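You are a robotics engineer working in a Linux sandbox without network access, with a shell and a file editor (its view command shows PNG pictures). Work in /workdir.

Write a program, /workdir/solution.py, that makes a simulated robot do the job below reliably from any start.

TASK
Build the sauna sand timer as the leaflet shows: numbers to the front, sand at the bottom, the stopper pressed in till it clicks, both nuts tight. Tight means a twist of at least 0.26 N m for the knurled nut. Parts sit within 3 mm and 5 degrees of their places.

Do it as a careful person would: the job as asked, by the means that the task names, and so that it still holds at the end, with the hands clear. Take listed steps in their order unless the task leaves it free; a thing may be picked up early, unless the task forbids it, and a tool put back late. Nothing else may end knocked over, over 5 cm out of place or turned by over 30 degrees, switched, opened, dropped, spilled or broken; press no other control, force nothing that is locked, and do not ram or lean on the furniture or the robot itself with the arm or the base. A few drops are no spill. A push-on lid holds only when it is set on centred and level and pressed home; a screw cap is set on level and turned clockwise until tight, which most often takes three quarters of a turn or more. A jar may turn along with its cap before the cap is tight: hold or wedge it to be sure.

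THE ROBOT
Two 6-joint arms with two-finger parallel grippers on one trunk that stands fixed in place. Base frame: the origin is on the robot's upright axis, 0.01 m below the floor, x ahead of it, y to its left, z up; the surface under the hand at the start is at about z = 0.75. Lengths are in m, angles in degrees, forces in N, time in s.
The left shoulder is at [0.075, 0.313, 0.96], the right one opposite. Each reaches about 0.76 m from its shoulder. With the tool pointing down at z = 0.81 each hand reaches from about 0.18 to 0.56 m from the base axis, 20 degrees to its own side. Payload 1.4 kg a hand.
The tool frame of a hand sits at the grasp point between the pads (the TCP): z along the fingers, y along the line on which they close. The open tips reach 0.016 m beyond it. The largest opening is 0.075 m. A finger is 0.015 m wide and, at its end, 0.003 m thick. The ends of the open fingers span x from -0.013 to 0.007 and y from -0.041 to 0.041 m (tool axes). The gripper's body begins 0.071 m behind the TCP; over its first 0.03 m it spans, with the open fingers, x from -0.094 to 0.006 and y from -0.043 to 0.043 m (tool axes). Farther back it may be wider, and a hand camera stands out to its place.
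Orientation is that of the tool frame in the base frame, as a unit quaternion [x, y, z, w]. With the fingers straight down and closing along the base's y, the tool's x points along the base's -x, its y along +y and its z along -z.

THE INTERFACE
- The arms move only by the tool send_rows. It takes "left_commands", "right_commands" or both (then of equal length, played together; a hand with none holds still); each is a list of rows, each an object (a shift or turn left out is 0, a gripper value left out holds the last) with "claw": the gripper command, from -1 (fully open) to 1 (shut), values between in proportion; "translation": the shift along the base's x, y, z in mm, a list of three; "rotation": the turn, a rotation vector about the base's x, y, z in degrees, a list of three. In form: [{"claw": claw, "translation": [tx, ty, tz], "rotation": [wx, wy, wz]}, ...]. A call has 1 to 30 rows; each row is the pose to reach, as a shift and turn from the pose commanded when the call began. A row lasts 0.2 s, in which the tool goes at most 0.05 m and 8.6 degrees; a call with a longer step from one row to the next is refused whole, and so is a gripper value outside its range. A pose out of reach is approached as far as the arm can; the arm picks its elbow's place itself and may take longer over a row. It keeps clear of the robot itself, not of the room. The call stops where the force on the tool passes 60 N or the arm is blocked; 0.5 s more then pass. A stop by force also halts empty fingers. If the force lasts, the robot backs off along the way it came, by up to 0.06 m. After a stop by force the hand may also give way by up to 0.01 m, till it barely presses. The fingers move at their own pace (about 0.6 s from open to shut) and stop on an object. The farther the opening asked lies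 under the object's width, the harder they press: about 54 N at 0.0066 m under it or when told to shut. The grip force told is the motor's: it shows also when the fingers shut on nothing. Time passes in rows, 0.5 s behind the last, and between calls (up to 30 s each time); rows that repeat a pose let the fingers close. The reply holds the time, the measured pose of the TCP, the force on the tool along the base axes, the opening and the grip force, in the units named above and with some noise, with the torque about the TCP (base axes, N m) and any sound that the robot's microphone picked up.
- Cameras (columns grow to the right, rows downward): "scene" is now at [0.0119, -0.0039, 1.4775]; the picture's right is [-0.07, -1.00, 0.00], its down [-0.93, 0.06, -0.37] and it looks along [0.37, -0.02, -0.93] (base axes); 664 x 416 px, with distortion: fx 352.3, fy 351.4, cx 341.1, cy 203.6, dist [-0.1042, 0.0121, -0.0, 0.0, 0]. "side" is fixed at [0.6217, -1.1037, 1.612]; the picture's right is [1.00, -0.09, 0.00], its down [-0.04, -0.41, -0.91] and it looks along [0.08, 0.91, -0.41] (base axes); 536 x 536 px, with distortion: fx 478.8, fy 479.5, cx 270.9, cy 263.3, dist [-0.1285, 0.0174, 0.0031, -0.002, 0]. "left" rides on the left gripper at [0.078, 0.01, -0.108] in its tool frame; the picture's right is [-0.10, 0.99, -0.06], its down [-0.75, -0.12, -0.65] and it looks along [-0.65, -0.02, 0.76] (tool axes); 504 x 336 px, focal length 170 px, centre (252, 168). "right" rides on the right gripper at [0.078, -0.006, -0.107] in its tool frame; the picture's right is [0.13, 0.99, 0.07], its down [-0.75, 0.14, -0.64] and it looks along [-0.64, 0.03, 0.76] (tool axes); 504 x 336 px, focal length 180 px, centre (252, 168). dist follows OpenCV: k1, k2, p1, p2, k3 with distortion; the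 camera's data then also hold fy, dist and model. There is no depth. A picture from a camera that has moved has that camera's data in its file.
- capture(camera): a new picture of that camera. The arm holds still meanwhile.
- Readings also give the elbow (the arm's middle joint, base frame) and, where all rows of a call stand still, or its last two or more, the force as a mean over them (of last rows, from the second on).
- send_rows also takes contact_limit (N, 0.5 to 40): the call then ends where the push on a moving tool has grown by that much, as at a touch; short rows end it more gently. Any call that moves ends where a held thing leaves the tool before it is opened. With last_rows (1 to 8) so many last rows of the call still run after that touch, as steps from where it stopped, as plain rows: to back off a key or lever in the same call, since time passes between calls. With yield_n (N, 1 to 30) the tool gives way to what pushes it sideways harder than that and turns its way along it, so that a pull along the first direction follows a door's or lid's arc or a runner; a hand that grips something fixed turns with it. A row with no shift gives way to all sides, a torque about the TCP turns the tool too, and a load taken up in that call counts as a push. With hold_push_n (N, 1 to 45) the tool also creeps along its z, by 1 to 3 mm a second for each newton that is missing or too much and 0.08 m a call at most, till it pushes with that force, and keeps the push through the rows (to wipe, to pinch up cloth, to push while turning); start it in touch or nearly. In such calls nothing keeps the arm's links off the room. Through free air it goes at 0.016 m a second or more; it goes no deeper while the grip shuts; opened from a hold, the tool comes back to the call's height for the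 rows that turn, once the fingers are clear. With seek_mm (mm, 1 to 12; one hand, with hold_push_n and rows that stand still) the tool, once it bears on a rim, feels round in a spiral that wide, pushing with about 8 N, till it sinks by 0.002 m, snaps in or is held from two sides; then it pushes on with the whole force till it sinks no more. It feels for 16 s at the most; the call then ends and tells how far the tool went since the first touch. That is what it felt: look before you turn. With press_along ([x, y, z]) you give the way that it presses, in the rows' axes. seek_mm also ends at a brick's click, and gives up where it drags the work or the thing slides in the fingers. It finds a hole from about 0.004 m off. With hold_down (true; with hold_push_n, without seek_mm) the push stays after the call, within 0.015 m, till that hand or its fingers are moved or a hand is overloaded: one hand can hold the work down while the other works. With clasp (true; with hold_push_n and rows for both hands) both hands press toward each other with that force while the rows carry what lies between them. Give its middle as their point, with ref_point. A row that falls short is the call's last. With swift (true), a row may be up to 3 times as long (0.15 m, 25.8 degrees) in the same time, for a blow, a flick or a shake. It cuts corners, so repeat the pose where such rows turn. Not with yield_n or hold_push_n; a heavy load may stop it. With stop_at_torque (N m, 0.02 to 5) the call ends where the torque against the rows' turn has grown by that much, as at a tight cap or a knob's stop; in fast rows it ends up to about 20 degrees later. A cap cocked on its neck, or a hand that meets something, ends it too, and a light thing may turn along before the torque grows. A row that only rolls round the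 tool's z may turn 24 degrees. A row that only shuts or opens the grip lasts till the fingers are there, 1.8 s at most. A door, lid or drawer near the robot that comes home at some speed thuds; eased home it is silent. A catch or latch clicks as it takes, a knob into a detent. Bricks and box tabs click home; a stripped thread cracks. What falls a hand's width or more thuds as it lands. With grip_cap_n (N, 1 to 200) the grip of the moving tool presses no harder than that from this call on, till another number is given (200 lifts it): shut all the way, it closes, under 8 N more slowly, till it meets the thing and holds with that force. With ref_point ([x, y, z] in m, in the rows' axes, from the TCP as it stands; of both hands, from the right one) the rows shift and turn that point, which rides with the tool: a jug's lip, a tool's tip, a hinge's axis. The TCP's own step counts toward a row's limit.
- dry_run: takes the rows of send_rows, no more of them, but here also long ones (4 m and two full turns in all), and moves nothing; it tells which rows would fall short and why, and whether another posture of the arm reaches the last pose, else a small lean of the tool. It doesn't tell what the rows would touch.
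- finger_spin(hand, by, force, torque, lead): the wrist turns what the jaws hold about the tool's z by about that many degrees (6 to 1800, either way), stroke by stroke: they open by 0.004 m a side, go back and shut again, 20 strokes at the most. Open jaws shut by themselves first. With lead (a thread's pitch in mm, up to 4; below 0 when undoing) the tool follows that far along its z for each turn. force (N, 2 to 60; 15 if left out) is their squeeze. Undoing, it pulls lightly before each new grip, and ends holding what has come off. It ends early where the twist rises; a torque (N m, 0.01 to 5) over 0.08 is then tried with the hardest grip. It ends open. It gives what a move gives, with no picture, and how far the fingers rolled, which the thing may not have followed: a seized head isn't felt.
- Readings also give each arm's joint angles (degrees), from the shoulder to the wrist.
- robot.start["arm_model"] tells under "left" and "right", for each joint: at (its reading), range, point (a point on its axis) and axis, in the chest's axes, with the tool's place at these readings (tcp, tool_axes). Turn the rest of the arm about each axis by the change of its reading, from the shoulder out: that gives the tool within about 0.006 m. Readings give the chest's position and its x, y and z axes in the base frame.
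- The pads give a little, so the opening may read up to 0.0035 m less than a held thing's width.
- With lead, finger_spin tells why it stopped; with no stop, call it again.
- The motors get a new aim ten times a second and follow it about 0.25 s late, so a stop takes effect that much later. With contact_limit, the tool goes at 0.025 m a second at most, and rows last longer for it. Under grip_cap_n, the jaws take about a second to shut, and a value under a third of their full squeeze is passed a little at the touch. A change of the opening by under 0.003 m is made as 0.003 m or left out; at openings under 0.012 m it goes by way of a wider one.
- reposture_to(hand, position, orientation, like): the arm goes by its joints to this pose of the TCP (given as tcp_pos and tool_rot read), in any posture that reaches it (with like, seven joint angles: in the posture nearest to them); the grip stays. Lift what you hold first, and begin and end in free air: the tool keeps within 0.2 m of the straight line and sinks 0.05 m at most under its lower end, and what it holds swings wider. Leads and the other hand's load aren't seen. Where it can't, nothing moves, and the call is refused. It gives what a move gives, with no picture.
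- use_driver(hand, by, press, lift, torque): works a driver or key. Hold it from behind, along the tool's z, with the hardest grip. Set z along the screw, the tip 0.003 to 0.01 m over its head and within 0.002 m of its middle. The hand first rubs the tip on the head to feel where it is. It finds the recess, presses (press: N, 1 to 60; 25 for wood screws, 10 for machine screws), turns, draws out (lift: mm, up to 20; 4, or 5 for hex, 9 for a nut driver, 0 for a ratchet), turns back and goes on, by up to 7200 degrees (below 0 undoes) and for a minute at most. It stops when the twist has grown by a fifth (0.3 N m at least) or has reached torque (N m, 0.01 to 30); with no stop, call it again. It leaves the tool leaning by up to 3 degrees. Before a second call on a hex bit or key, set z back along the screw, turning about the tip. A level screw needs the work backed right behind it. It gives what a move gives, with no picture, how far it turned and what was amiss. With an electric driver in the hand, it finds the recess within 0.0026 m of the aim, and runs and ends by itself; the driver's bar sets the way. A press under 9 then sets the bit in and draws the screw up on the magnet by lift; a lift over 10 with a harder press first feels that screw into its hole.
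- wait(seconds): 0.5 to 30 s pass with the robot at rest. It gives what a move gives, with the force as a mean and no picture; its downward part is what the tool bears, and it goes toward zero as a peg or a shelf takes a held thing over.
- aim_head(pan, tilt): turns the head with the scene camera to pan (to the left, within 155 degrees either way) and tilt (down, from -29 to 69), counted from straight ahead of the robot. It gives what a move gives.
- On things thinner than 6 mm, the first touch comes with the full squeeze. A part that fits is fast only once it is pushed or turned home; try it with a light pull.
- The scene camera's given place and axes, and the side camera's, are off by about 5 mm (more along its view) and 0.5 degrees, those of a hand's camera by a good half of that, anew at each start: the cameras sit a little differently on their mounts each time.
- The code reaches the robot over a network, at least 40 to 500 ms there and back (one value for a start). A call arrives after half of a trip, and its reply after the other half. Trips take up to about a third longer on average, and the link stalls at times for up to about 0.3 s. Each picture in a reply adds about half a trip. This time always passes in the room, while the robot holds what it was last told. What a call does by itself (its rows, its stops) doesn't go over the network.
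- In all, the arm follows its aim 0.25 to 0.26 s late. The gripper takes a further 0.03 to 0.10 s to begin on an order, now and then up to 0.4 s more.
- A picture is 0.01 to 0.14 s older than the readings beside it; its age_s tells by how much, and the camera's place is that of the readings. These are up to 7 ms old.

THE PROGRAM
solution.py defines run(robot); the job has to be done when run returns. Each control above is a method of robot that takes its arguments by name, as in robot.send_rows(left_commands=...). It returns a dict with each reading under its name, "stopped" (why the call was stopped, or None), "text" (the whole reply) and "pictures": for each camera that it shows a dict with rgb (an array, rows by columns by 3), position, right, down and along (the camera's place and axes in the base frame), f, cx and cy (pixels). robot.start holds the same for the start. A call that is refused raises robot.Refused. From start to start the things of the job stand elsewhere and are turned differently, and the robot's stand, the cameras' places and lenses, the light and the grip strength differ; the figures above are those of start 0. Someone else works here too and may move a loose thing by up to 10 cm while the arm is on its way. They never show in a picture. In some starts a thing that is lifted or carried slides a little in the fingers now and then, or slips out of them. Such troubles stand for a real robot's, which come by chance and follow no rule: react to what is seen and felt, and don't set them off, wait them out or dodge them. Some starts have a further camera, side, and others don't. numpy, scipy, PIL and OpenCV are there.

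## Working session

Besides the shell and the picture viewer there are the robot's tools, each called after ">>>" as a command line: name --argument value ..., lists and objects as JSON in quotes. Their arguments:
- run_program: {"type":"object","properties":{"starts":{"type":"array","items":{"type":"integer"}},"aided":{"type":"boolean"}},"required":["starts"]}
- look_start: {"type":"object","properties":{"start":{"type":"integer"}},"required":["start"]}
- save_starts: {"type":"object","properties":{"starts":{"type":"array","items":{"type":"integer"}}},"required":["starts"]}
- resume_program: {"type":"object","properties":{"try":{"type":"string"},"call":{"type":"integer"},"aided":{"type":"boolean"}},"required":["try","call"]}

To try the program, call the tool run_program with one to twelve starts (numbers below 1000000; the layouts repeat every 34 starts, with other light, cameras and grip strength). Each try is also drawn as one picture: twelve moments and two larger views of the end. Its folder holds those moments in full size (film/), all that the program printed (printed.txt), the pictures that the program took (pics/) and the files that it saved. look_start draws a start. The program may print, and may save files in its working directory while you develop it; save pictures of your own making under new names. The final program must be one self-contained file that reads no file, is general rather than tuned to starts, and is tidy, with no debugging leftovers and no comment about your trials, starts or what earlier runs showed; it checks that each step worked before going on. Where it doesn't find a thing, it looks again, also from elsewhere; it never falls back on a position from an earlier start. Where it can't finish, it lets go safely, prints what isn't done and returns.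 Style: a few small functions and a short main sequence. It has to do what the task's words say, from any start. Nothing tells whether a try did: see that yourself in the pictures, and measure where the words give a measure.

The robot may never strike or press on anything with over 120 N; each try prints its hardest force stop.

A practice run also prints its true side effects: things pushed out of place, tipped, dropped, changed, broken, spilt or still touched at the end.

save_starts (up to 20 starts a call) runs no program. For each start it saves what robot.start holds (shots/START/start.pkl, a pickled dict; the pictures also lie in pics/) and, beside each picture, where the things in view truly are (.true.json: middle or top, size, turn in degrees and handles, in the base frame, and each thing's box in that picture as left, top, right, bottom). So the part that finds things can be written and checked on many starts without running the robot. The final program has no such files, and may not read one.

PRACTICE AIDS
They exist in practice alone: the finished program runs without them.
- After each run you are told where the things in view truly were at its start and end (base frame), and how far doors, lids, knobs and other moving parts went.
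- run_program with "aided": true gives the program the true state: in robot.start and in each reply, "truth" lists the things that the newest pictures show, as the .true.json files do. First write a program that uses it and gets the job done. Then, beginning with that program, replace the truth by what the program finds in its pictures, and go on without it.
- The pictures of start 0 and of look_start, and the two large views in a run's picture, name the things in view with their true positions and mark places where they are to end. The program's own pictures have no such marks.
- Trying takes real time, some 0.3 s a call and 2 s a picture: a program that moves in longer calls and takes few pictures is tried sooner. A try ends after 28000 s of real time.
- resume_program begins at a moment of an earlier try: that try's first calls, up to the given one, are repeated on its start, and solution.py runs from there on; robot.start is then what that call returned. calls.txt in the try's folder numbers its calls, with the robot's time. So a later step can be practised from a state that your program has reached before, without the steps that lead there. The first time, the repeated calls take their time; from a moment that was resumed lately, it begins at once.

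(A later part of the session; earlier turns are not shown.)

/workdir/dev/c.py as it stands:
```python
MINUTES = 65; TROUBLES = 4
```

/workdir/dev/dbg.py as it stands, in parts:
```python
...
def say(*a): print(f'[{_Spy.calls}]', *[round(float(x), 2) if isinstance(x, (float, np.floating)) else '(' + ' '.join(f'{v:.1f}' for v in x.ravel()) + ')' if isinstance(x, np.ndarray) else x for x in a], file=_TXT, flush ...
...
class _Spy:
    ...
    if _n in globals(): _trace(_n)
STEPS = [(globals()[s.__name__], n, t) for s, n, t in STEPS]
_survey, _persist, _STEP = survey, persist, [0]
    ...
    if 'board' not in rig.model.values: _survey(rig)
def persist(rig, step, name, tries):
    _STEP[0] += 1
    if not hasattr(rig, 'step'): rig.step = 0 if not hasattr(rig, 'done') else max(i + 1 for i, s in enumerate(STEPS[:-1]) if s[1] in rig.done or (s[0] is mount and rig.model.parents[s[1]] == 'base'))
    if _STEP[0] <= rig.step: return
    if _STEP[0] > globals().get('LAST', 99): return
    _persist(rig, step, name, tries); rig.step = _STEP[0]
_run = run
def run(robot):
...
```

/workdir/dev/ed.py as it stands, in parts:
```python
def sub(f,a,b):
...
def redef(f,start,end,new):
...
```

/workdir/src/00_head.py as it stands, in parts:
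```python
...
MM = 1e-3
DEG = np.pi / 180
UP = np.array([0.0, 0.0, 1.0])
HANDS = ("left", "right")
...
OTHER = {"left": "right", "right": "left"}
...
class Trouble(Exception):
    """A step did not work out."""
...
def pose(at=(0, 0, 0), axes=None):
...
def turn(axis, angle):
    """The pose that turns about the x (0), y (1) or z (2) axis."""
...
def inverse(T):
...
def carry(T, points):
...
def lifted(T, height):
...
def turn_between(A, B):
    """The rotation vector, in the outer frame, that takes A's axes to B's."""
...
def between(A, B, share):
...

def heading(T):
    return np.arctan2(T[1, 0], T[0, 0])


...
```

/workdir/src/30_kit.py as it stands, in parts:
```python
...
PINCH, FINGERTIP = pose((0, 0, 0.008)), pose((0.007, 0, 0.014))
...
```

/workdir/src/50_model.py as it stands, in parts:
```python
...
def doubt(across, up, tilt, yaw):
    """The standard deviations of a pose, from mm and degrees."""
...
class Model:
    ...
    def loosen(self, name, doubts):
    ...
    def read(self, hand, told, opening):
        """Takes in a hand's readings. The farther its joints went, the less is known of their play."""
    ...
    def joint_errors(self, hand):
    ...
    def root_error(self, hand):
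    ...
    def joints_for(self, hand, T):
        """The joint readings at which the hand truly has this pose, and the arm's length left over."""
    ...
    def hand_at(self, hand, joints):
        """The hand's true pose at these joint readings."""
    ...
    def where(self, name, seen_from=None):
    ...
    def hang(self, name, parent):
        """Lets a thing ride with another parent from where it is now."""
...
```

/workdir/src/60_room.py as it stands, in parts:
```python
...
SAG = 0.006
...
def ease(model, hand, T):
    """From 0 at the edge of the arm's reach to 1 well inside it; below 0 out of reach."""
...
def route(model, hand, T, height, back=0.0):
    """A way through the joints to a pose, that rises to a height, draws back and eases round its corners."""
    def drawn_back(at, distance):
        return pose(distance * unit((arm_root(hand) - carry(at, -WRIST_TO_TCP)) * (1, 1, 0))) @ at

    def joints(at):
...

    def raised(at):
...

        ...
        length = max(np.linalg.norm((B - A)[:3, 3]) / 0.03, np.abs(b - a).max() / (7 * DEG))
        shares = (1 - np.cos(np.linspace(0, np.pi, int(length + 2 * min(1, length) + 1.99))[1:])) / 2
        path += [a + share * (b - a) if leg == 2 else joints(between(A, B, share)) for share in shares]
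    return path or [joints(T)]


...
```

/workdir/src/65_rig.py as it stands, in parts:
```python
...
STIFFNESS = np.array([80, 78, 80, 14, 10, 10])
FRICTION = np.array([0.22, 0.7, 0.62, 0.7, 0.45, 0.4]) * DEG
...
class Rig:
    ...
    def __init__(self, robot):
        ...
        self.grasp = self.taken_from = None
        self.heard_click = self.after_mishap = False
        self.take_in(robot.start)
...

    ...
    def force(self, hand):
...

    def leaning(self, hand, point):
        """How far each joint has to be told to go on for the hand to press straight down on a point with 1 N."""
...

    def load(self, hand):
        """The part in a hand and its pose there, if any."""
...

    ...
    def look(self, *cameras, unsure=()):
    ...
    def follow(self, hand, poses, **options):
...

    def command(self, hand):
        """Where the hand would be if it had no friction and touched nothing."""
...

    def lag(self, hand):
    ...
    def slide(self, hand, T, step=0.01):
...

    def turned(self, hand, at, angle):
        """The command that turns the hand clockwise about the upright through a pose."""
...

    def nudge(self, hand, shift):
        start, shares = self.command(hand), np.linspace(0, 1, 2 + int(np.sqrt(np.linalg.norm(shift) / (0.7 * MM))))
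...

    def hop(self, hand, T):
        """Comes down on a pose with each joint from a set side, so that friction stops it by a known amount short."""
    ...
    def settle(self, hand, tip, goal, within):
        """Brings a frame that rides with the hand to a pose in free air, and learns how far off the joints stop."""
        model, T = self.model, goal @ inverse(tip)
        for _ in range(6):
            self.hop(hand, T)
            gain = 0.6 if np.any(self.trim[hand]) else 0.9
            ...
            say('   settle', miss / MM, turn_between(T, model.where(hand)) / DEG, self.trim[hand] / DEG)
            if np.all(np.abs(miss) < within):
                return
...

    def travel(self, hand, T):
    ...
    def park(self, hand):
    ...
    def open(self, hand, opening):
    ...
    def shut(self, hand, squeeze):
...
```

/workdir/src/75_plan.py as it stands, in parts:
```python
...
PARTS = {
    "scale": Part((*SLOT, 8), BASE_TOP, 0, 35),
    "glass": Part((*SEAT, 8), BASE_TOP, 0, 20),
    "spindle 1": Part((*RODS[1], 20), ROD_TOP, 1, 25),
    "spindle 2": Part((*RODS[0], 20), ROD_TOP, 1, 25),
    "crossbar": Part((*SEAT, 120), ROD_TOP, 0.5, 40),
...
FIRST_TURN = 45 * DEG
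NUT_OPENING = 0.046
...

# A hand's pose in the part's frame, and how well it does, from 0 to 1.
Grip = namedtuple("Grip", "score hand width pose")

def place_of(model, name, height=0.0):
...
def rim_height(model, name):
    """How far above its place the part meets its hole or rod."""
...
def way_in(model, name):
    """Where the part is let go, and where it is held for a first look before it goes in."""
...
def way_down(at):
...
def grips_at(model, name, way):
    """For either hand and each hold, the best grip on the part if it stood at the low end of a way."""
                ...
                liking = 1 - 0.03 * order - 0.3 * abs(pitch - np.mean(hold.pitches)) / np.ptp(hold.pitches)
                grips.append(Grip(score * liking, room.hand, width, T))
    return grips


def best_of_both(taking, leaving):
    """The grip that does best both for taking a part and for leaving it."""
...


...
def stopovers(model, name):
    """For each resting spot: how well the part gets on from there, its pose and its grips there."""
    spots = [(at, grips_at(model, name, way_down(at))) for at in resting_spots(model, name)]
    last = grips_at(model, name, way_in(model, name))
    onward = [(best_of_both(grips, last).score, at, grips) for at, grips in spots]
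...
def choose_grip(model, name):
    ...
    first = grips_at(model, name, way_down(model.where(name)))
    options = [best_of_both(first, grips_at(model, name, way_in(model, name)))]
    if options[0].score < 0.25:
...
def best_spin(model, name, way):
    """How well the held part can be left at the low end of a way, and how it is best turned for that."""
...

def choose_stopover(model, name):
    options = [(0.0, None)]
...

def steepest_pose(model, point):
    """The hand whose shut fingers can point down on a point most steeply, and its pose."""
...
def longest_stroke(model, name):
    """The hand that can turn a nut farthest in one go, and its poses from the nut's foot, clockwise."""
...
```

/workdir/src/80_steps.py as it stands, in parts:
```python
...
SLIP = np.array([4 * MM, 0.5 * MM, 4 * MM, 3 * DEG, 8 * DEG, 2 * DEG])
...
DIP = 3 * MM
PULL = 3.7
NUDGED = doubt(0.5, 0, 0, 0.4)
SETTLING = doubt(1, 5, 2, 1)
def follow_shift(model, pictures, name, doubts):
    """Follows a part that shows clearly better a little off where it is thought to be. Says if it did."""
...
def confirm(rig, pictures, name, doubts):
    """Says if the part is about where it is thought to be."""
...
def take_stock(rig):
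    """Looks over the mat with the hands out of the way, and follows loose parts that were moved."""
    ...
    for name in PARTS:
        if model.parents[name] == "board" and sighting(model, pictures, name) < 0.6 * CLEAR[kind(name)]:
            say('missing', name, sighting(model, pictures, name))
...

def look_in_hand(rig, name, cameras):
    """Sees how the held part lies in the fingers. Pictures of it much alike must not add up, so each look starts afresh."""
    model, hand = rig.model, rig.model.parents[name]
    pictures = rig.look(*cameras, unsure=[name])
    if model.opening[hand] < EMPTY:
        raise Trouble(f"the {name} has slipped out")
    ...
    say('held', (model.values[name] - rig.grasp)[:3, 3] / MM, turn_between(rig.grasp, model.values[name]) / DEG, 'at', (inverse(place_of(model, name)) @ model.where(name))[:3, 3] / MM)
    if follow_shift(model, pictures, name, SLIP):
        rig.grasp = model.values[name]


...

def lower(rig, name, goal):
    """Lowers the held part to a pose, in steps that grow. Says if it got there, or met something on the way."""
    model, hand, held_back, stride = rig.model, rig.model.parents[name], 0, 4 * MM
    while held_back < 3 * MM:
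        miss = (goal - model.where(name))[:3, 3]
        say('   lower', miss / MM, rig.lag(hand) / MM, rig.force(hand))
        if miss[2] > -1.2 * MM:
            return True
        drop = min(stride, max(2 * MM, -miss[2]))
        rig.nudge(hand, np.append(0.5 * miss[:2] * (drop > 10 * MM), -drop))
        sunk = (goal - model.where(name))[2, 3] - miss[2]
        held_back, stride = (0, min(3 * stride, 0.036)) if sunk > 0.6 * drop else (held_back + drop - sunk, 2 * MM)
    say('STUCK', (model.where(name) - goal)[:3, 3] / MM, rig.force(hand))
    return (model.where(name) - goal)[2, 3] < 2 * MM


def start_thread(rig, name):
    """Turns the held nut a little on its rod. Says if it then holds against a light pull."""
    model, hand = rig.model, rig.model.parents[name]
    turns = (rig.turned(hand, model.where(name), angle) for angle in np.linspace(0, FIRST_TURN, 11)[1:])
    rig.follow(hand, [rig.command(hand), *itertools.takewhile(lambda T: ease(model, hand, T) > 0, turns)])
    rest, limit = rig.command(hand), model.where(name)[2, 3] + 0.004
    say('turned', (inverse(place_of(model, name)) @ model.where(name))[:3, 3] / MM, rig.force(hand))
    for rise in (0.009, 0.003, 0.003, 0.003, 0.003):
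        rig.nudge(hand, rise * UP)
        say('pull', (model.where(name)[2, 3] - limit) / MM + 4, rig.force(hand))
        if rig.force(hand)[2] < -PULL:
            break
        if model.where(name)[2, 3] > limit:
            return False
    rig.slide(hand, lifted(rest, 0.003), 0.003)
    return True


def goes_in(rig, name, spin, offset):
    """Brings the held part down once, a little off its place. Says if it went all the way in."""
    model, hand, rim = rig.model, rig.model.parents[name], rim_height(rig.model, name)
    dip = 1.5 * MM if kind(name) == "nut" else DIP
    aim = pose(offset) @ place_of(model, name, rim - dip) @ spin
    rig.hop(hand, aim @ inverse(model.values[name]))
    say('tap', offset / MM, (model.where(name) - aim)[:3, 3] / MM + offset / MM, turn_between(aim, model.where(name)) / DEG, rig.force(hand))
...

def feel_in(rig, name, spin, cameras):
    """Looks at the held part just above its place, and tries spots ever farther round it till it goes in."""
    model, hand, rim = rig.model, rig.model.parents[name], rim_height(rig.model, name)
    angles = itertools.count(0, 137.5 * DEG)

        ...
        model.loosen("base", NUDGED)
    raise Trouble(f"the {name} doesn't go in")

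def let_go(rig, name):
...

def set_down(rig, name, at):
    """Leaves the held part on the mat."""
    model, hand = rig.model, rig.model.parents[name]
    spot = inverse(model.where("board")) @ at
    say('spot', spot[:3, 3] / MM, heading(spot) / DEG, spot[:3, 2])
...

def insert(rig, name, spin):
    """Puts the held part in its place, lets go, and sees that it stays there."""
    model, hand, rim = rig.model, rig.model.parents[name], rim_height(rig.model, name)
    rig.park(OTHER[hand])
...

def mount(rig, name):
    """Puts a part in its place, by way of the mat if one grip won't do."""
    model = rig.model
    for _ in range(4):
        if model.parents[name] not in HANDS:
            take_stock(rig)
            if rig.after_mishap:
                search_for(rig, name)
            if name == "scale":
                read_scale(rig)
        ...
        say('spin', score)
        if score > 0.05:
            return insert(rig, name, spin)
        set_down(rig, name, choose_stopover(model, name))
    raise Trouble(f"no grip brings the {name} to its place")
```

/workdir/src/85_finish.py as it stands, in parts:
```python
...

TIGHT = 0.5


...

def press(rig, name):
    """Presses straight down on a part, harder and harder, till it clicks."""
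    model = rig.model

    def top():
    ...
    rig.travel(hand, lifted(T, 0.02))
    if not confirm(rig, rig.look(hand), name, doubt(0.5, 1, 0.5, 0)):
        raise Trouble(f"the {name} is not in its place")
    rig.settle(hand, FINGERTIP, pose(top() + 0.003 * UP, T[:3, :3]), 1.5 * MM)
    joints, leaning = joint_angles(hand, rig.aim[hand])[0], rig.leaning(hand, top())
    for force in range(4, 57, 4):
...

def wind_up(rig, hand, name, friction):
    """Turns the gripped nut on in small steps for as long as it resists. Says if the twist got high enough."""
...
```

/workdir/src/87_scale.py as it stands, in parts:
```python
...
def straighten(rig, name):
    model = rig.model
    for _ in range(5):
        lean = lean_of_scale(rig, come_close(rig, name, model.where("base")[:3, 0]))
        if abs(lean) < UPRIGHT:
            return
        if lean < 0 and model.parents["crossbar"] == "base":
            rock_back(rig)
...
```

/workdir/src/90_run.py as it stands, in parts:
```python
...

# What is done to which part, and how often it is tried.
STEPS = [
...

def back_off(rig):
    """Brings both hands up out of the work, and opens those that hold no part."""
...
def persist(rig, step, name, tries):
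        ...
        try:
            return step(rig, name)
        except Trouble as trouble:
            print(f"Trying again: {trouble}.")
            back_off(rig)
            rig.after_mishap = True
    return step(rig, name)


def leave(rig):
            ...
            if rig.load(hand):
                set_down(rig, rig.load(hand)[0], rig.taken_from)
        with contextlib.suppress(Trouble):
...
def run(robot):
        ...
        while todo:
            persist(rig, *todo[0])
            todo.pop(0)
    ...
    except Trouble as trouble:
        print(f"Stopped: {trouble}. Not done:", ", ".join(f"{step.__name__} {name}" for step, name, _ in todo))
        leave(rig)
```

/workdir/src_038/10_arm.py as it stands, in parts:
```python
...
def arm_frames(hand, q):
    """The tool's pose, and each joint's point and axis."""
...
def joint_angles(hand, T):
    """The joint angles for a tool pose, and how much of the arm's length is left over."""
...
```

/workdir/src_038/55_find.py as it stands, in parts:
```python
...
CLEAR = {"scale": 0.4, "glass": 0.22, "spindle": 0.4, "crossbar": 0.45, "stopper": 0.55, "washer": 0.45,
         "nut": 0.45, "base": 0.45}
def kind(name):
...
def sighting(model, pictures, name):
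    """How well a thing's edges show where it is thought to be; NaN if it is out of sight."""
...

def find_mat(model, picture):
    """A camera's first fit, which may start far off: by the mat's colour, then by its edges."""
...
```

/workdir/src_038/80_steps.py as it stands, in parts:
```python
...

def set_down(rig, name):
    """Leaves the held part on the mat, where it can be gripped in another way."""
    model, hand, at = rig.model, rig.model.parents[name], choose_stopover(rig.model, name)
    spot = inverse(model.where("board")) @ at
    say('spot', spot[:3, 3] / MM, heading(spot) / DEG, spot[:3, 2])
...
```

```bash
cd /workdir/dev; cat ed.py; cp -r ../src ../src_045; rm -rf ../src_038; cat > /tmp/e.py <<'E'
from ed import *
# rig
redef('rig','    def leaning','    def load','''    def leaning(self, hand, joints, tip):
        """How far each joint has to be told to go on for a point of the hand to press straight down with 1 N."""
        T, points, axes = arm_frames(hand, joints + self.model.joint_errors(hand))
        return -np.cross(axes, (T @ tip)[:3, 3] - points) @ self.model.root_error(hand)[2, :3] / STIFFNESS

''')
sub('rig','''    def command(self, hand):''','''    def guide(self, hand, poses, push, **options):
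        """Leads the hand through poses in spite of its friction, while it presses straight down by some newtons."""
        path = np.array([self.model.joints_for(hand, T)[0] for T in poses])
        path += FRICTION * np.tanh(np.diff(path, axis=0, prepend=path[:1]) / (0.2 * DEG))
        self.follow(hand, [self.model.hand_at(hand, q + push * self.leaning(hand, q, PINCH)) for q in path], **options)

    def command(self, hand):''')
sub('rig','''        for _ in range(6):
            self.hop(hand, T)''','''        for leeway in np.linspace(1, 2.2, 7):
            self.hop(hand, T)''')
sub('rig','np.all(np.abs(miss) < within)','np.all(np.abs(miss) < within * leeway)')
sub('rig','self.heard_click = self.after_mishap = False','self.holds_firmly = self.heard_click = self.after_mishap = False')
redef('rig','    def turned','    def nudge','')
sub('head','''def heading(T):''','''def swung(T, point, angle):
    """The pose turned clockwise about the upright through a point."""
    return pose(point) @ turn(2, -angle) @ pose(-point) @ T


def heading(T):''')
# plan
sub('plan','''# A hand's pose in the part's frame, and how well it does, from 0 to 1.
Grip = namedtuple("Grip", "score hand width pose")''','''# A hand's pose in the part's frame, how well it does (from 0 to 1), and whether it bears a push.
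Grip = namedtuple("Grip", "score hand width pose firm")''')
sub('plan','Grip(score * liking, room.hand, width, T))','Grip(score * liking, room.hand, width, T, abs(hold.cant) < 30))')
sub('plan','''def best_of_both''','''def placing_grips(model, name):
    return [grip._replace(score=grip.score * grip.firm) for grip in grips_at(model, name, way_in(model, name))]


def best_of_both''')
sub('plan','last = grips_at(model, name, way_in(model, name))','last = placing_grips(model, name)')
sub('plan','best_of_both(first, grips_at(model, name, way_in(model, name)))','best_of_both(first, placing_grips(model, name))')
redef('plan','def choose_stopover','def steepest_pose','''def choose_stopover(model, name, last_resort):
    options = [(0.0, last_resort)]
    for onward, at, _ in stopovers(model, name):
        score, spin = best_spin(model, name, way_down(at))
        if score:
            options.append((min(score, onward) + 0.05 * (score + onward), at @ spin))
    return max(options, key=score_of)[1]


''')
# steps
sub('steps','''    if follow_shift(model, pictures, name, SLIP):
        rig.grasp = model.values[name]
''','''    if follow_shift(model, pictures, name, SLIP) or is_gone(model, pictures, name) and follow_shift(
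            model, pictures, name, 3 * SLIP):
        rig.grasp = model.values[name]
    elif is_gone(model, pictures, name):
        rig.holds_firmly = False
''')
sub('find','''def find_mat''','''def is_gone(model, pictures, name):
    return sighting(model, pictures, name) < 0.6 * CLEAR[kind(name)]


def find_mat''')
sub('steps','sighting(model, pictures, name) < 0.6 * CLEAR[kind(name)]','is_gone(model, pictures, name)')
sub('steps','''    rig.grasp = model.values[name]
    rig.slide''','''    rig.grasp, rig.holds_firmly = model.values[name], grip.firm
    rig.slide''')
redef('steps','def lower','def feel_in','''def lower(rig, name, goal):
    """Lowers the held part toward a pose, in steps that grow, till it meets something. Gives the height that is left."""
    model, hand, held_back, stride = rig.model, rig.model.parents[name], 0, 4 * MM
    miss = (model.where(name) - goal)[:3, 3]
    while miss[2] > 1.2 * MM and held_back < (3 if rig.force(hand)[2] > TOUCH else 9) * MM:
        drop = min(stride, max(2 * MM, miss[2]))
        rig.nudge(hand, -np.append(0.5 * miss[:2] * (drop > 10 * MM), drop))
        last, miss = miss, (model.where(name) - goal)[:3, 3]
        short = miss[2] - last[2] + drop
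        held_back, stride = (0, min(3 * stride, 0.027)) if short < 0.4 * drop else (held_back + short, 2.5 * MM)
        say('   lower', miss / MM, rig.lag(hand) / MM, rig.force(hand))
    return miss[2]


def slides_home(rig, name, spin):
    """Lowers the held part, and eases it aside where it catches deep inside. Says if it got to its place."""
    model, hand, slack = rig.model, rig.model.parents[name], PARTS[name].slack * MM
    goal, depth = place_of(model, name, slack) @ spin, rim_height(model, name) - slack
    for angle in np.arange(8) * GOLDEN_ANGLE:
        left = lower(rig, name, goal)
        if left < 2 * MM or left > depth - 7 * MM:
            return left < 2 * MM
        say('STUCK', left / MM, rig.force(hand))
        aside = pose(4 * MM * turn(2, angle)[:3, 0])
        rig.slide(hand, aside @ lifted(goal, left + SAG) @ inverse(model.values[name]), 4 * MM)
    rig.slide(hand, lifted(goal, depth + 2 * SAG) @ inverse(model.values[name]), 5 * MM)
    return False


def start_thread(rig, name):
    """Turns the held nut a little on its rod. Says if it then holds against a light pull."""
    model, hand = rig.model, rig.model.parents[name]
    start, foot = model.where(hand), model.where(name)[:3, 3]
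    turns = (swung(start, foot, FIRST_TURN * share) for share in eased(14))
    rig.guide(hand, [start, *itertools.takewhile(lambda T: ease(model, hand, T) > 0, turns)], STEADYING)
    rest = model.where(hand)
    say('turned', (inverse(place_of(model, name)) @ model.where(name))[:3, 3] / MM, rig.force(hand))
    for pull in np.arange(3, 8):
        rig.guide(hand, [rest] * 2, -pull)
        say('pull', pull, (model.where(hand) - rest)[:3, 3] / MM, rig.force(hand))
        if rig.force(hand)[2] < -PULL:
            break
        if (model.where(hand) - rest)[2, 3] > 0.004:
            return False
    rig.guide(hand, [rest] * 2, 0)
    return True


def goes_in(rig, name, spin, offset):
    """Brings the held part down once, a little off its place. Says if it went all the way in."""
    model, hand, rim = rig.model, rig.model.parents[name], rim_height(rig.model, name)
    dip = 1.5 * MM if kind(name) == "nut" else DIP
    aim = pose(offset) @ place_of(model, name, rim - dip) @ spin
    rig.hop(hand, aim @ inverse(model.values[name]))
    say('tap', offset / MM, (model.where(name) - aim)[:3, 3] / MM + offset / MM, turn_between(aim, model.where(name)) / DEG, rig.force(hand))
    if kind(name) == "nut":
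        return start_thread(rig, name)
    rests_on_rim = (model.where(name) - aim)[2, 3] > 0.65 * DIP and rig.force(hand)[2] > TOUCH
    return not rests_on_rim and slides_home(rig, name, spin)


''')
sub('steps','itertools.count(0, 137.5 * DEG)','itertools.count(0, GOLDEN_ANGLE)')
sub('steps','''        look_in_hand(rig, name, cameras)

''','''        look_in_hand(rig, name, cameras)
        if not rig.holds_firmly:
            raise Trouble(f"the {name} has turned in the fingers")

''')
sub('steps','''    raise Trouble(f"the {name} doesn't go in")''','''    rig.holds_firmly = False
    raise Trouble(f"the {name} doesn't go in")''')
sub('steps','PULL = 3.7\n','GOLDEN_ANGLE = 137.5 * DEG\nTOUCH, STEADYING, PULL = 2.0, 3.0, 3.7\n')
sub('steps','''def set_down(rig, name, at):
    """Leaves the held part on the mat."""
    model, hand = rig.model, rig.model.parents[name]
''','''def set_down(rig, name):
    """Leaves the held part on the mat."""
    model, hand, at = rig.model, rig.model.parents[name], choose_stopover(rig.model, name, rig.taken_from)
''')
sub('steps','if score > 0.05:','if score > 0.05 and rig.holds_firmly:')
sub('steps','set_down(rig, name, choose_stopover(model, name))','set_down(rig, name)')
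sub('run','set_down(rig, rig.load(hand)[0], rig.taken_from)','set_down(rig, rig.load(hand)[0])')
sub('room','''            shares = (1 - np.cos(np.linspace(0, np.pi, int(length + 2 * min(1, length) + 1.99))[1:])) / 2
'''[4:],'''        shares = eased(int(length + 2 * min(1, length) + 0.99))
''')
sub('head','''def swung''','''def eased(count):
    """Shares of a way that begins and ends slowly."""
    return (1 - np.cos(np.linspace(0, np.pi, count + 1)[1:])) / 2


def swung''')
sub('finish','''    joints, leaning = joint_angles(hand, rig.aim[hand])[0], rig.leaning(hand, top())''','''    joints, leaning = joint_angles(hand, rig.aim[hand])[0], rig.leaning(hand, model.joints[hand], FINGERTIP)''')
E
PYTHONPATH=. python /tmp/e.py
```

```text
def sub(f,a,b):
    f='/workdir/src/'+[x for x in __import__('os').listdir('/workdir/src') if f in x][0] if '/' not in f else f
    s=open(f).read(); assert s.count(a)==1,(f,s.count(a),a); open(f,'w').write(s.replace(a,b))
def redef(f,start,end,new):
    "replaces from the text `start` up to (not including) the text `end`"
    f='/workdir/src/'+[x for x in __import__('os').listdir('/workdir/src') if f in x][0]
    s=open(f).read(); assert s.count(start)==1,(f,s.count(start),start); i=s.index(start); j=s.index(end,i+1) if end else len(s); open(f,'w').write(s[:i]+new+s[j:])
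```

```bash
cd /workdir/dev; cat > /tmp/e.py <<'E'
from ed import *
sub('steps','rig.model.parents[name], 0, 4 * MM','rig.model.parents[name], 0, 3 * MM')
sub('steps','held_back < (3 if rig','held_back < (2 if rig')
sub('steps','else (held_back + short, 2.5 * MM)','else (held_back + short, 3 * MM)')
redef('finish','def wind_up',None,'''def run_down(rig, hand, name, stroke, limit):
    """Turns the gripped nut through one stroke. Gives the twist at its end, or None if the nut got stiff."""
    model = rig.model
    foot = pose(model.where(name)[:3, 3])
    offset = pose((inverse(foot @ stroke[0]) @ model.where(hand))[:3, 3] * (1, 0, 1))
    poses = [foot @ T @ offset for T in (stroke[0], between(stroke[0], stroke[1], 0.35), *stroke[1:])]
    for half in (poses[:len(poses) // 2 + 1], poses[len(poses) // 2:]):
        try:
            rig.guide(hand, half, STEADYING, stop_at_torque=limit)
        except Trouble:
            return None
        say(' turned', rig.twist(hand, name), rig.force(hand), (model.where(hand) - half[-1])[:3, 3] / MM)
        if rig.twist(hand, name) > limit:
            return None
    return rig.twist(hand, name)


def wind_up(rig, hand, name, friction):
    """Turns the gripped nut on in small steps for as long as it resists. Says if the twist got high enough."""
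    model, twists = rig.model, []
    start, foot = model.where(hand), model.where(name)[:3, 3]
    for count in range(1, 15):
        rig.guide(hand, [swung(start, foot, count * 2.5 * DEG)] * 4, STEADYING)
        twists.append(rig.twist(hand, name) - friction)
        say(' wind', twists[-1], rig.force(hand), (inverse(model.where(hand)) @ model.where(name))[:3, 3] / MM)
        rolled_off = abs(model.where(name, hand)[0, 3] - carry(inverse(start), foot)[0]) > 0.005
        if twists[-1] > TIGHT or rolled_off or count >= 3 and twists[-1] < 0.07:
            break
    rig.guide(hand, [model.where(hand)], 0)
    return max(twists) > TIGHT or sum(twist > JUST_TIGHT for twist in twists) >= 3


def tighten(rig, name):
    """Runs a nut down its rod stroke by stroke, and turns it tight."""
    model, (hand, stroke) = rig.model, longest_stroke(rig.model, name)
    frictions, stiff, alarms = [0.05], False, 0
    say('stroke', hand, len(stroke) * 8, np.arcsin(-stroke[0][2, 2]) / DEG)

    def foot(height=0.0):
        return pose(model.where(name)[:3, 3] + height * UP)

    rig.park(OTHER[hand])
    rig.open(hand, NUT_OPENING)
    rig.travel(hand, foot(0.025) @ stroke[0])
    for count in range(14 * 45 // len(stroke)):
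        if count % 3 == 0 or stiff:
            if not confirm(rig, rig.look(hand), name, doubt(0.5, 2, 0.5, 0)):
                raise Trouble(f"{name} is not on its rod")
            say(' nut', model.values[name][:3, 3] / MM / model.size)
        rig.settle(hand, PINCH, foot() @ stroke[0] @ PINCH, np.array([1.3, 1.3, 2]) * MM)
        rig.shut(hand, 200 if stiff else 40)
        if stiff:
            tight, stiff, alarms = wind_up(rig, hand, name, np.median(frictions)), False, alarms + 1
            say('wound', count, tight, np.median(frictions), model.values[name][2, 3] / MM / model.size)
        else:
            twist = run_down(rig, hand, name, stroke, 0.18 + 0.03 * min(alarms, 4))
            tight, stiff, frictions = False, twist is None, frictions + [twist] * (twist is not None)
        rig.open(hand, NUT_OPENING)
        if tight:
            return rig.slide(hand, lifted(model.where(hand), 0.035), 0.006)
        reached = np.argmin([np.linalg.norm(turn_between(T, model.where(hand))) for T in stroke])
        rig.follow(hand, [foot(0.007) @ T for T in stroke[reached::-1]])
        model.loosen(name, doubt(0, 0.7, 0, 0))
        model.loosen("base", NUDGED)
    raise Trouble(f"{name} did not get tight")


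''')
sub('finish','TIGHT = 0.5\n','TIGHT, JUST_TIGHT = 0.45, 0.33\n')
E
PYTHONPATH=. python /tmp/e.py; python build.py c.py; grep -n "rig.turned\|\.turned(hand" ../src/*.py; grep -h "wind\| turned" ../runs/040_start28/log.txt ../runs/042_start28/log.txt ../runs/044_start28/log.txt | cut -c1-60 | head -60
```

```text
[428] turned (-0.9 0.1 9.0) (0.8 -0.3 1.7)
[448]  turned 0.07 (0.3 0.1 -1.1) (-0.0 0.7 0.3)
[455]  turned 0.06 (-0.5 -0.1 -2.2) (-0.8 -0.3 -0.0)
[465]  turned 0.07 (-3.3 2.7 -2.4) (-0.5 0.1 0.3)
[473]  turned 0.07 (-2.0 2.6 -1.6) (-0.6 0.1 -0.1)
[482]  turned 0.08 (-3.9 1.2 -1.8) (-0.8 -0.5 0.1)
[489]  turned 0.02 (-1.0 0.3 -0.7) (-1.2 -0.4 0.1)
[498]  turned 0.08 (-0.6 0.0 -1.3) (-1.3 -1.2 -0.2)
[505]  turned 0.1 (-2.8 1.1 -2.3) (-0.7 -0.3 -0.1)
[514]  turned 0.04 (-0.6 0.0 -0.4) (-0.6 -0.1 0.2)
[522]  turned 0.06 (-2.6 1.1 -2.5) (-0.7 -0.2 -0.7)
[533]  turned 0.03 (0.0 0.7 -3.1) (-0.8 -1.1 -0.0)
[540]  turned 0.03 (-1.6 1.4 -1.7) (-0.6 -0.3 0.0)
[549]  turned 0.03 (-0.1 0.8 -2.2) (-0.0 -0.5 0.5)
[556]  turned 0.06 (-0.5 0.2 -0.9) (-0.7 -0.0 -0.3)
[568]  turned 0.02 (-1.3 0.7 0.9) (-1.0 0.7 -0.1)
[576]  turned 0.03 (-1.7 0.5 -1.8) (-1.7 -0.9 -0.4)
[587]  wind 0.16 0.06 (-1.1 0.4 -0.7)
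[588]  wind 0.31 0.06 (-2.9 -0.4 -0.2)
[589]  wind 0.42 0.06 (-2.8 0.0 -3.5)
[590]  wind 0.39 0.06 (-1.3 -0.1 -1.3)
[591]  wind 0.56 0.06 (-3.0 -0.3 -2.3)
[626] turned (0.0 1.2 8.1) (-1.0 -0.2 3.9)
[645]  wind 0.02 0.06 (0.0 0.1 -0.8)
[646]  wind 0.03 0.06 (-1.3 -1.6 -2.1)
[647]  wind 0.03 0.06 (0.2 -0.7 -1.3)
[648]  wind 0.01 0.06 (-1.0 -1.0 -2.7)
[649]  wind 0.07 0.06 (-0.6 -1.3 -0.7)
[650]  wind 0.03 0.06 (-1.1 -1.3 -2.3)
[651]  wind 0.03 0.06 (-1.0 -1.0 -1.8)
[652]  wind 0.03 0.06 (-0.8 -0.4 -0.9)
[653]  wind 0.03 0.06 (-0.9 -2.2 -1.7)
[654]  wind 0.03 0.06 (-0.7 -1.6 -2.4)
[655]  wind 0.05 0.06 (-1.4 -1.2 -2.2)
[656]  wind 0.03 0.06 (-2.0 -1.1 -1.8)
[657]  wind 0.05 0.06 (0.1 -1.0 -0.7)
[658]  wind 0.04 0.06 (-2.1 -2.1 -1.6)
    tight = wind_up(rig, hand, name, np.median(frictions))
  File "solution.py", line 1763, in wind_up
```

```bash
cd /workdir/dev; cat > /tmp/e.py <<'E'
from ed import *
sub('steps','''    for _ in range(4):
        if model.parents[name] not in HANDS:
            take_stock(rig)''','''    for _ in range(5):
        if model.parents[name] == "base":
            return
        if model.parents[name] == "board":
            take_stock(rig)''')
sub('steps','''            return insert(rig, name, spin)
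        set_down(rig, name)''','''            insert(rig, name, spin)
        else:
            set_down(rig, name)''')
sub('finish','''def press(rig, name):
    """Presses straight down on a part, harder and harder, till it clicks."""
    model = rig.model
''','''def check_mounted(rig, hand, name):
    """Sees how deep a part sits in its place."""
    if not (confirm(rig, rig.look(hand), name, doubt(0.5, 2, 0.5, 0)) or is_in_place(rig, name, [hand])):
        raise Trouble(f"the {name} is not in its place")


def press(rig, name):
    """Presses straight down on a part, harder and harder, till it clicks."""
    model = rig.model
''') if 0 else None
sub('finish','''def press(rig, name):''','''def check_seat(rig, hand, name):
    """Sees how deep a part sits in its place."""
    pictures = rig.look(hand)
    follow_shift(rig.model, pictures, name, doubt(0.5, 2, 0.5, 0))
    if is_gone(rig.model, pictures, name):
        rig.model.hang(name, "board")
        raise Trouble(f"the {name} has left its place")


def press(rig, name):''')
sub('finish','''    if not confirm(rig, rig.look(hand), name, doubt(0.5, 1, 0.5, 0)):
        raise Trouble(f"the {name} is not in its place")
''','''    check_seat(rig, hand, name)
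''')
sub('finish','''            if not confirm(rig, rig.look(hand), name, doubt(0.5, 2, 0.5, 0)):
                raise Trouble(f"{name} is not on its rod")
''','''            check_seat(rig, hand, name)
''')
sub('run','''        try:
            return step(rig, name)
        except Trouble as trouble:
            print(f"Trying again: {trouble}.")
            back_off(rig)
            rig.after_mishap = True
    return step(rig, name)
''','''        try:
            mount(rig, name)
            return finish and finish(rig, name)
        except Trouble as trouble:
            print(f"{name.capitalize()}: {trouble}.")
            back_off(rig)
            rig.after_mishap = True
    raise Trouble(f"too much went wrong with the {name}")
''')
sub('run','''def persist(rig, step, name, tries):
    """Does a step, and tries it again after a mishap."""
    rig.after_mishap = False
    for _ in range(tries - 1):''','''def fit(rig, name, finish):
    """Mounts a part and finishes it off, and tries again after a mishap."""
    rig.after_mishap = False
    for _ in range(TRIES):''')
redef('run','# What is done','def back_off','''# The parts in the leaflet's order, and what is done to each once it is in its place.
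STEPS = [("scale", straighten), ("glass", None), ("spindle 1", None), ("spindle 2", None), ("crossbar", None),
         ("stopper", press), ("washer 1", None), ("washer 2", None), ("nut 1", tighten), ("nut 2", tighten),
         ("scale", straighten)]
TRIES = 8


''')
sub('run','persist(rig, *todo[0])','fit(rig, *todo[0])')
sub('run','''", ".join(f"{step.__name__} {name}" for step, name, _ in todo))''','''", ".join(dict(todo)))''')
s=open('dbg.py').read()
i=s.index('STEPS = ['); j=s.index('_run = run')
s=s[:i]+'''STEPS = [(n, s and globals()[s.__name__]) for n, s in STEPS]
_survey, _fit, _STEP, _insert = survey, fit, [0], insert
def survey(rig):
    if 'board' not in rig.model.values: _survey(rig)
def fit(rig, name, finish):
    _STEP[0] += 1
    if _STEP[0] <= getattr(rig, 'stage', 0) or _STEP[0] in globals().get('SKIP', ()): return
    if 'DROP' in globals():
        try: _fit(rig, name, None)
        except Trouble:
            for h in HANDS:
                if rig.load(h): let_go(rig, rig.load(h)[0])
    else: _fit(rig, name, finish)
    rig.stage = _STEP[0]
def insert(rig, name, spin):
    if name in globals().get('DROP', ()):
        DROP.remove(name); hand = rig.model.parents[name]; d = np.random.default_rng(_Spy.calls).normal(size=2) * 0.006
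        rig.slide(hand, pose((*d, 0.03)) @ rig.model.where(hand)); rig.open(hand, rig.model.opening[hand] + 0.008)
        rig.slide(hand, lifted(rig.model.where(hand), 0.07), 0.02); rig.shut(hand, 20); raise Trouble('DROPPED')
    _insert(rig, name, spin)
'''+s[j:]
open('dbg.py','w').write(s)
E
PYTHONPATH=. python /tmp/e.py; cat > d.py <<'E'
MINUTES = 50; TROUBLES = 40; TRIES = 3; DROP = list(PARTS); SKIP = [8, 10, 11]
E
python build.py d.py
```

```text
(no output)
```

>>> run_program --starts '[48,49]' --aided true

```text
start 48: the program ran to its end; ended at 1289 s after 624 calls; force stops 0; side effects: none; picture: runs/046_start48/film.png
truly, at the start (base frame, m): minute scale middle [0.56, 0.23, 0.799], turned 97.0 degrees; sand glass middle [0.572, 0.127, 0.803], turned 10.0 degrees; spindle middle [0.447, 0.191, 0.794], turned 175.0 degrees; spindle middle [0.459, 0.108, 0.794], turned 69.0 degrees; timer crossbar middle [0.628, -0.262, 0.761], turned 68.0 degrees; timer washer middle [0.537, -0.285, 0.757], turned 92.0 degrees; timer washer middle [0.543, -0.35, 0.757], turned 84.0 degrees; rubber stopper middle [0.471, -0.162, 0.758], turned -17.0 degrees; knurled nut middle [0.464, -0.277, 0.755], turned 69.0 degrees; knurled nut middle [0.46, -0.369, 0.755], turned -79.0 degrees; sand timer kit board middle [0.509, -0.06, 0.755], turned -83.0 degrees; timer base middle [0.54, -0.056, 0.816], turned -83.0 degrees
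truly, at the end (base frame, m): minute scale middle [0.387, 0.213, 0.749], turned 31.0 degrees; sand glass middle [0.537, -0.056, 0.809], turned 43.0 degrees; spindle middle [0.531, -0.004, 0.813], turned 165.0 degrees; spindle middle [0.405, 0.074, 0.756], turned 121.0 degrees; timer crossbar middle [0.537, -0.057, 0.862], turned 97.0 degrees; timer washer middle [0.531, -0.005, 0.876], turned 124.0 degrees; timer washer middle [0.543, -0.35, 0.757], turned 84.0 degrees; rubber stopper middle [0.538, -0.061, 0.876], turned -21.0 degrees; knurled nut middle [0.464, -0.277, 0.755], turned 69.0 degrees; knurled nut middle [0.53, -0.004, 0.893], turned -50.0 degrees
Scale: DROPPED.
Scale: the scale is no longer there.
Scale: no hand can take the scale to its place.
Glass: DROPPED.
Spindle 1: DROPPED.
Spindle 1: stopped in row 12 (left hand): the held thing left the tool; the commanded pose is now the measured one.
Spindle 1: the fingers missed the spindle 1.
Spindle 2: DROPPED.
Crossbar: DROPPED.
Stopper: DROPPED.
Washer 1: DROPPED.
Nut 1: DROPPED.
The sand timer is built.

start 49: the program ran to its end; ended at 1130 s after 558 calls; force stops 0; side effects: none; picture: runs/046_start49/film.png
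truly, at the start (base frame, m): minute scale middle [0.476, 0.395, 0.8], turned 98.0 degrees; sand glass middle [0.489, 0.292, 0.805], turned -171.0 degrees; spindle middle [0.336, 0.387, 0.795], turned 5.0 degrees; spindle middle [0.339, 0.259, 0.795], turned 177.0 degrees; timer crossbar middle [0.56, -0.116, 0.762], turned 131.0 degrees; timer washer middle [0.459, -0.123, 0.758], turned -82.0 degrees; timer washer middle [0.467, -0.187, 0.758], turned -110.0 degrees; rubber stopper middle [0.427, -0.063, 0.759], turned -12.0 degrees; knurled nut middle [0.396, -0.143, 0.757], turned 31.0 degrees; knurled nut middle [0.405, -0.198, 0.757], turned 126.0 degrees; timer base middle [0.46, 0.107, 0.817], turned -82.0 degrees; sand timer kit board middle [0.429, 0.103, 0.757], turned -82.0 degrees
truly, at the end (base frame, m): minute scale middle [0.484, 0.11, 0.806], turned -83.0 degrees; sand glass middle [0.457, 0.108, 0.81], turned 157.0 degrees; spindle middle [0.465, 0.054, 0.814], turned -55.0 degrees; spindle middle [0.279, 0.285, 0.757], turned -98.0 degrees; timer crossbar middle [0.458, 0.107, 0.864], turned 97.0 degrees; timer washer middle [0.451, 0.16, 0.867], turned -90.0 degrees; timer washer middle [0.467, -0.187, 0.758], turned -110.0 degrees; rubber stopper middle [0.458, 0.109, 0.88], turned 108.0 degrees; knurled nut middle [0.451, 0.16, 0.895], turned 59.0 degrees; knurled nut middle [0.406, -0.197, 0.757], turned 126.0 degrees
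Scale: DROPPED.
Glass: DROPPED.
Spindle 1: DROPPED.
Spindle 2: the spindle 2 is no longer there.
Spindle 2: the fingers missed the spindle 2.
Spindle 2: the spindle 2 is no longer there.
Crossbar: DROPPED.
Stopper: DROPPED.
Washer 1: DROPPED.
Washer 1: the washer 1 is not in its place.
Washer 1: the washer 1 is not in its place.
Nut 1: DROPPED.
The sand timer is built.
```

```bash
cd /workdir; sh dev/brief.sh 48 49 | sed 's/\[[0-9]*\] ! mount [^[]*//g' | cut -c1-420
```

```text
== /workdir/runs/046_start48

[16] mount scale 0.5m [23] marks 1.0 0.02 l0.29/50 SH(-0.1 1.2 -0.3) SH(-9.2 1.5 13.9) [35] > set_down scale [55] marks -1.0 0.04 r0.8/18 
[76] mount scale 3.4m [80] missing scale -0.2 [80] > search_for scale [86] ! read_scale the scale is no longer there 
[88] mount scale 3.9m [92] missing scale 0.14 [92] > search_for scale SH(-0.7 4.1 -0.0) SH(1.3 3.4 2.9) [99] marks 1.0 0.35 [99] ! take scale no hand can take the scale to its place 
[101] mount glass 4.7m l0.98/50 
[122] mount glass 5.6m [125] missing glass 0.1 [125] > search_for glass SH(5.7 -1.0 0.4) l0.98/50 SH(10.0 3.7 -2.1) SH(4.5 4.1 0.1) SH(1.5 0.4 -12.0) SH(3.6 -1.0 -12.3) t True (0.7 -2.2 6.6) (0.0 0.7) 
[164] mount spindle 1 7.4m r0.99/50 
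[188] mount spindle 1 8.4m [192] missing spindle 1 -0.12 [192] > search_for spindle 1 l0.71/26 [211] TEXT ['stopped in row 12 (left hand): the held thing leftthe tool; the commanded pose is now the measur [211] ! take spindle 1 stopped in row 12 (left hand): the held thing leftthe tool; the commanded pose is now  
[212] mount spindle 1 9.9m [216] > search_for spindle 1 SH(-8.3 -7.2 -0.8) l0.79/10 SH(4.6 6.5 0.4) [228] ! take spindle 1 the fingers missed the spindle 1 
[229] mount spindle 2 10.4m r0.92/34 
[252] mount spindle 2 11.2m [256] missing spindle 2 -0.21 [256] > search_for spindle 2 r0.96/42 t True (-56.2 -2.6 20.0) (0.1 -0.1) 
[297] mount crossbar 13.2m [303] missing scale 0.16 r0.79/60 
[322] mount crossbar 14.0m [326] missing crossbar 0.09 [326] > search_for crossbar SH(-4.0 -2.1 3.1) r0.06/42 [343] > set_down crossbar [359] > search_for crossbar r0.79/60 t SH(-1.1 0.3 -5.6) True (-0.7 -2.6 116.0) (5.1 -0.8) 
[394] mount stopper 16.8m r0.92/54 
[417] mount stopper 17.6m [420] missing stopper 0.03 [420] > search_for stopper r0.92/54 t True (1.0 -3.4 124.8) (0.8 -0.0) 
[453] mount washer 1 18.9m r0.89/54 
[479] mount washer 1 19.8m [482] missing washer 1 0.1 [482] > search_for washer 1 SH(-4.6 -1.2 0.0) r0.89/54 SH(1.6 4.8 1.3) ttttttttt True (-55.3 -2.9 135.2) (1.4 0.1) 
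[552] mount nut 1 23.2m r0.88/48 
[577] mount nut 1 24.0m [580] missing nut 1 0.01 [580] > search_for nut 1 r0.88/48 t True (-56.1 -3.3 146.3) (0.3 -0.2) [624] cpu 123
== /workdir/runs/046_start49

[16] mount scale 0.5m [23] marks 1.0 0.02 l0.84/66 SH(-0.7 0.3 0.0) 
[41] mount scale 1.4m [44] missing scale -0.0 [44] > search_for scale SH(-2.8 1.3 -0.3) [50] marks 1.0 0.02 l0.84/66 SH(0.3 4.7 0.0) t TRUE0 True (-0.3 19.9 8.7) (-0.2 0.0) 
[84] mount glass 3.5m l0.96/50 TRUE6 
[107] mount glass 4.4m [110] missing glass 0.05 [110] > search_for glass SH(4.9 0.1 1.2) l0.96/50 SH(3.7 -0.2 -12.0) t TRUE6 True (-0.5 -3.6 8.1) (-0.1 -0.1) 
[145] mount spindle 1 6.1m l0.96/58 
[168] mount spindle 1 6.9m [171] missing spindle 1 0.06 [171] > search_for spindle 1 l0.98/50 t True (56.2 -3.3 20.0) (-0.1 -0.1) 
[210] mount spindle 2 8.6m [216] missing spindle 2 0.0 l0.98/50 [219] ! take spindle 2 the spindle 2 is no longer there 
[221] mount spindle 2 9.0m [224] missing spindle 2 -0.01 [224] > search_for spindle 2 l0.28/42 [235] ! take spindle 2 the fingers missed the spindle 2 
[237] mount spindle 2 9.9m TRUE6 [240] > search_for spindle 2 l0.91/42 [248] ! take spindle 2 the spindle 2 is no longer there 
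[250] mount crossbar 10.2m [253] missing spindle 2 -0.03 l0.67/50 
[272] mount crossbar 11.1m [276] missing spindle 2 -0.03 [276] missing crossbar 0.12 [276] > search_for crossbar SH(-2.6 -2.0 3.0) l0.47/42 t SH(-0.4 -0.6 -2.2) True (-0.2 -3.2 115.6) (-5.9 -0.2) 
[315] mount stopper 13.0m [320] missing spindle 2 -0.04 l1.0/66 
[338] mount stopper 13.8m [342] missing spindle 2 -0.04 [342] missing stopper 0.01 [342] > search_for stopper l1.0/66 t True (-1.1 -2.7 125.9) (-0.1 -0.7) 
[376] mount washer 1 15.1m [382] missing spindle 2 -0.04 l0.92/60 
[401] mount washer 1 15.9m [405] missing spindle 2 -0.04 [405] missing washer 1 0.03 [405] > search_for washer 1 l0.86/54 t SH(0.1 0.1 -9.0) True (-55.9 -2.9 124.5) (-4.8 -1.4) [442] ! insert washer 1 the washer 1 is not in its place 
[446] mount washer 1 17.5m [451] missing spindle 2 -0.04 [451] > search_for washer 1 l0.97/66 t SH(0.4 0.2 -9.6) True (-55.6 -2.8 123.8) (-3.6 -2.1) [485] ! insert washer 1 the washer 1 is not in its place 
[489] mount nut 1 19.0m [494] missing spindle 2 -0.04 l0.96/60 
[513] mount nut 1 19.8m [517] missing spindle 2 -0.04 [517] missing nut 1 -0.07 [517] > search_for nut 1 l0.96/60 t True (-56.1 -3.2 146.4) (-0.1 0.2) [558] cpu 100
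```

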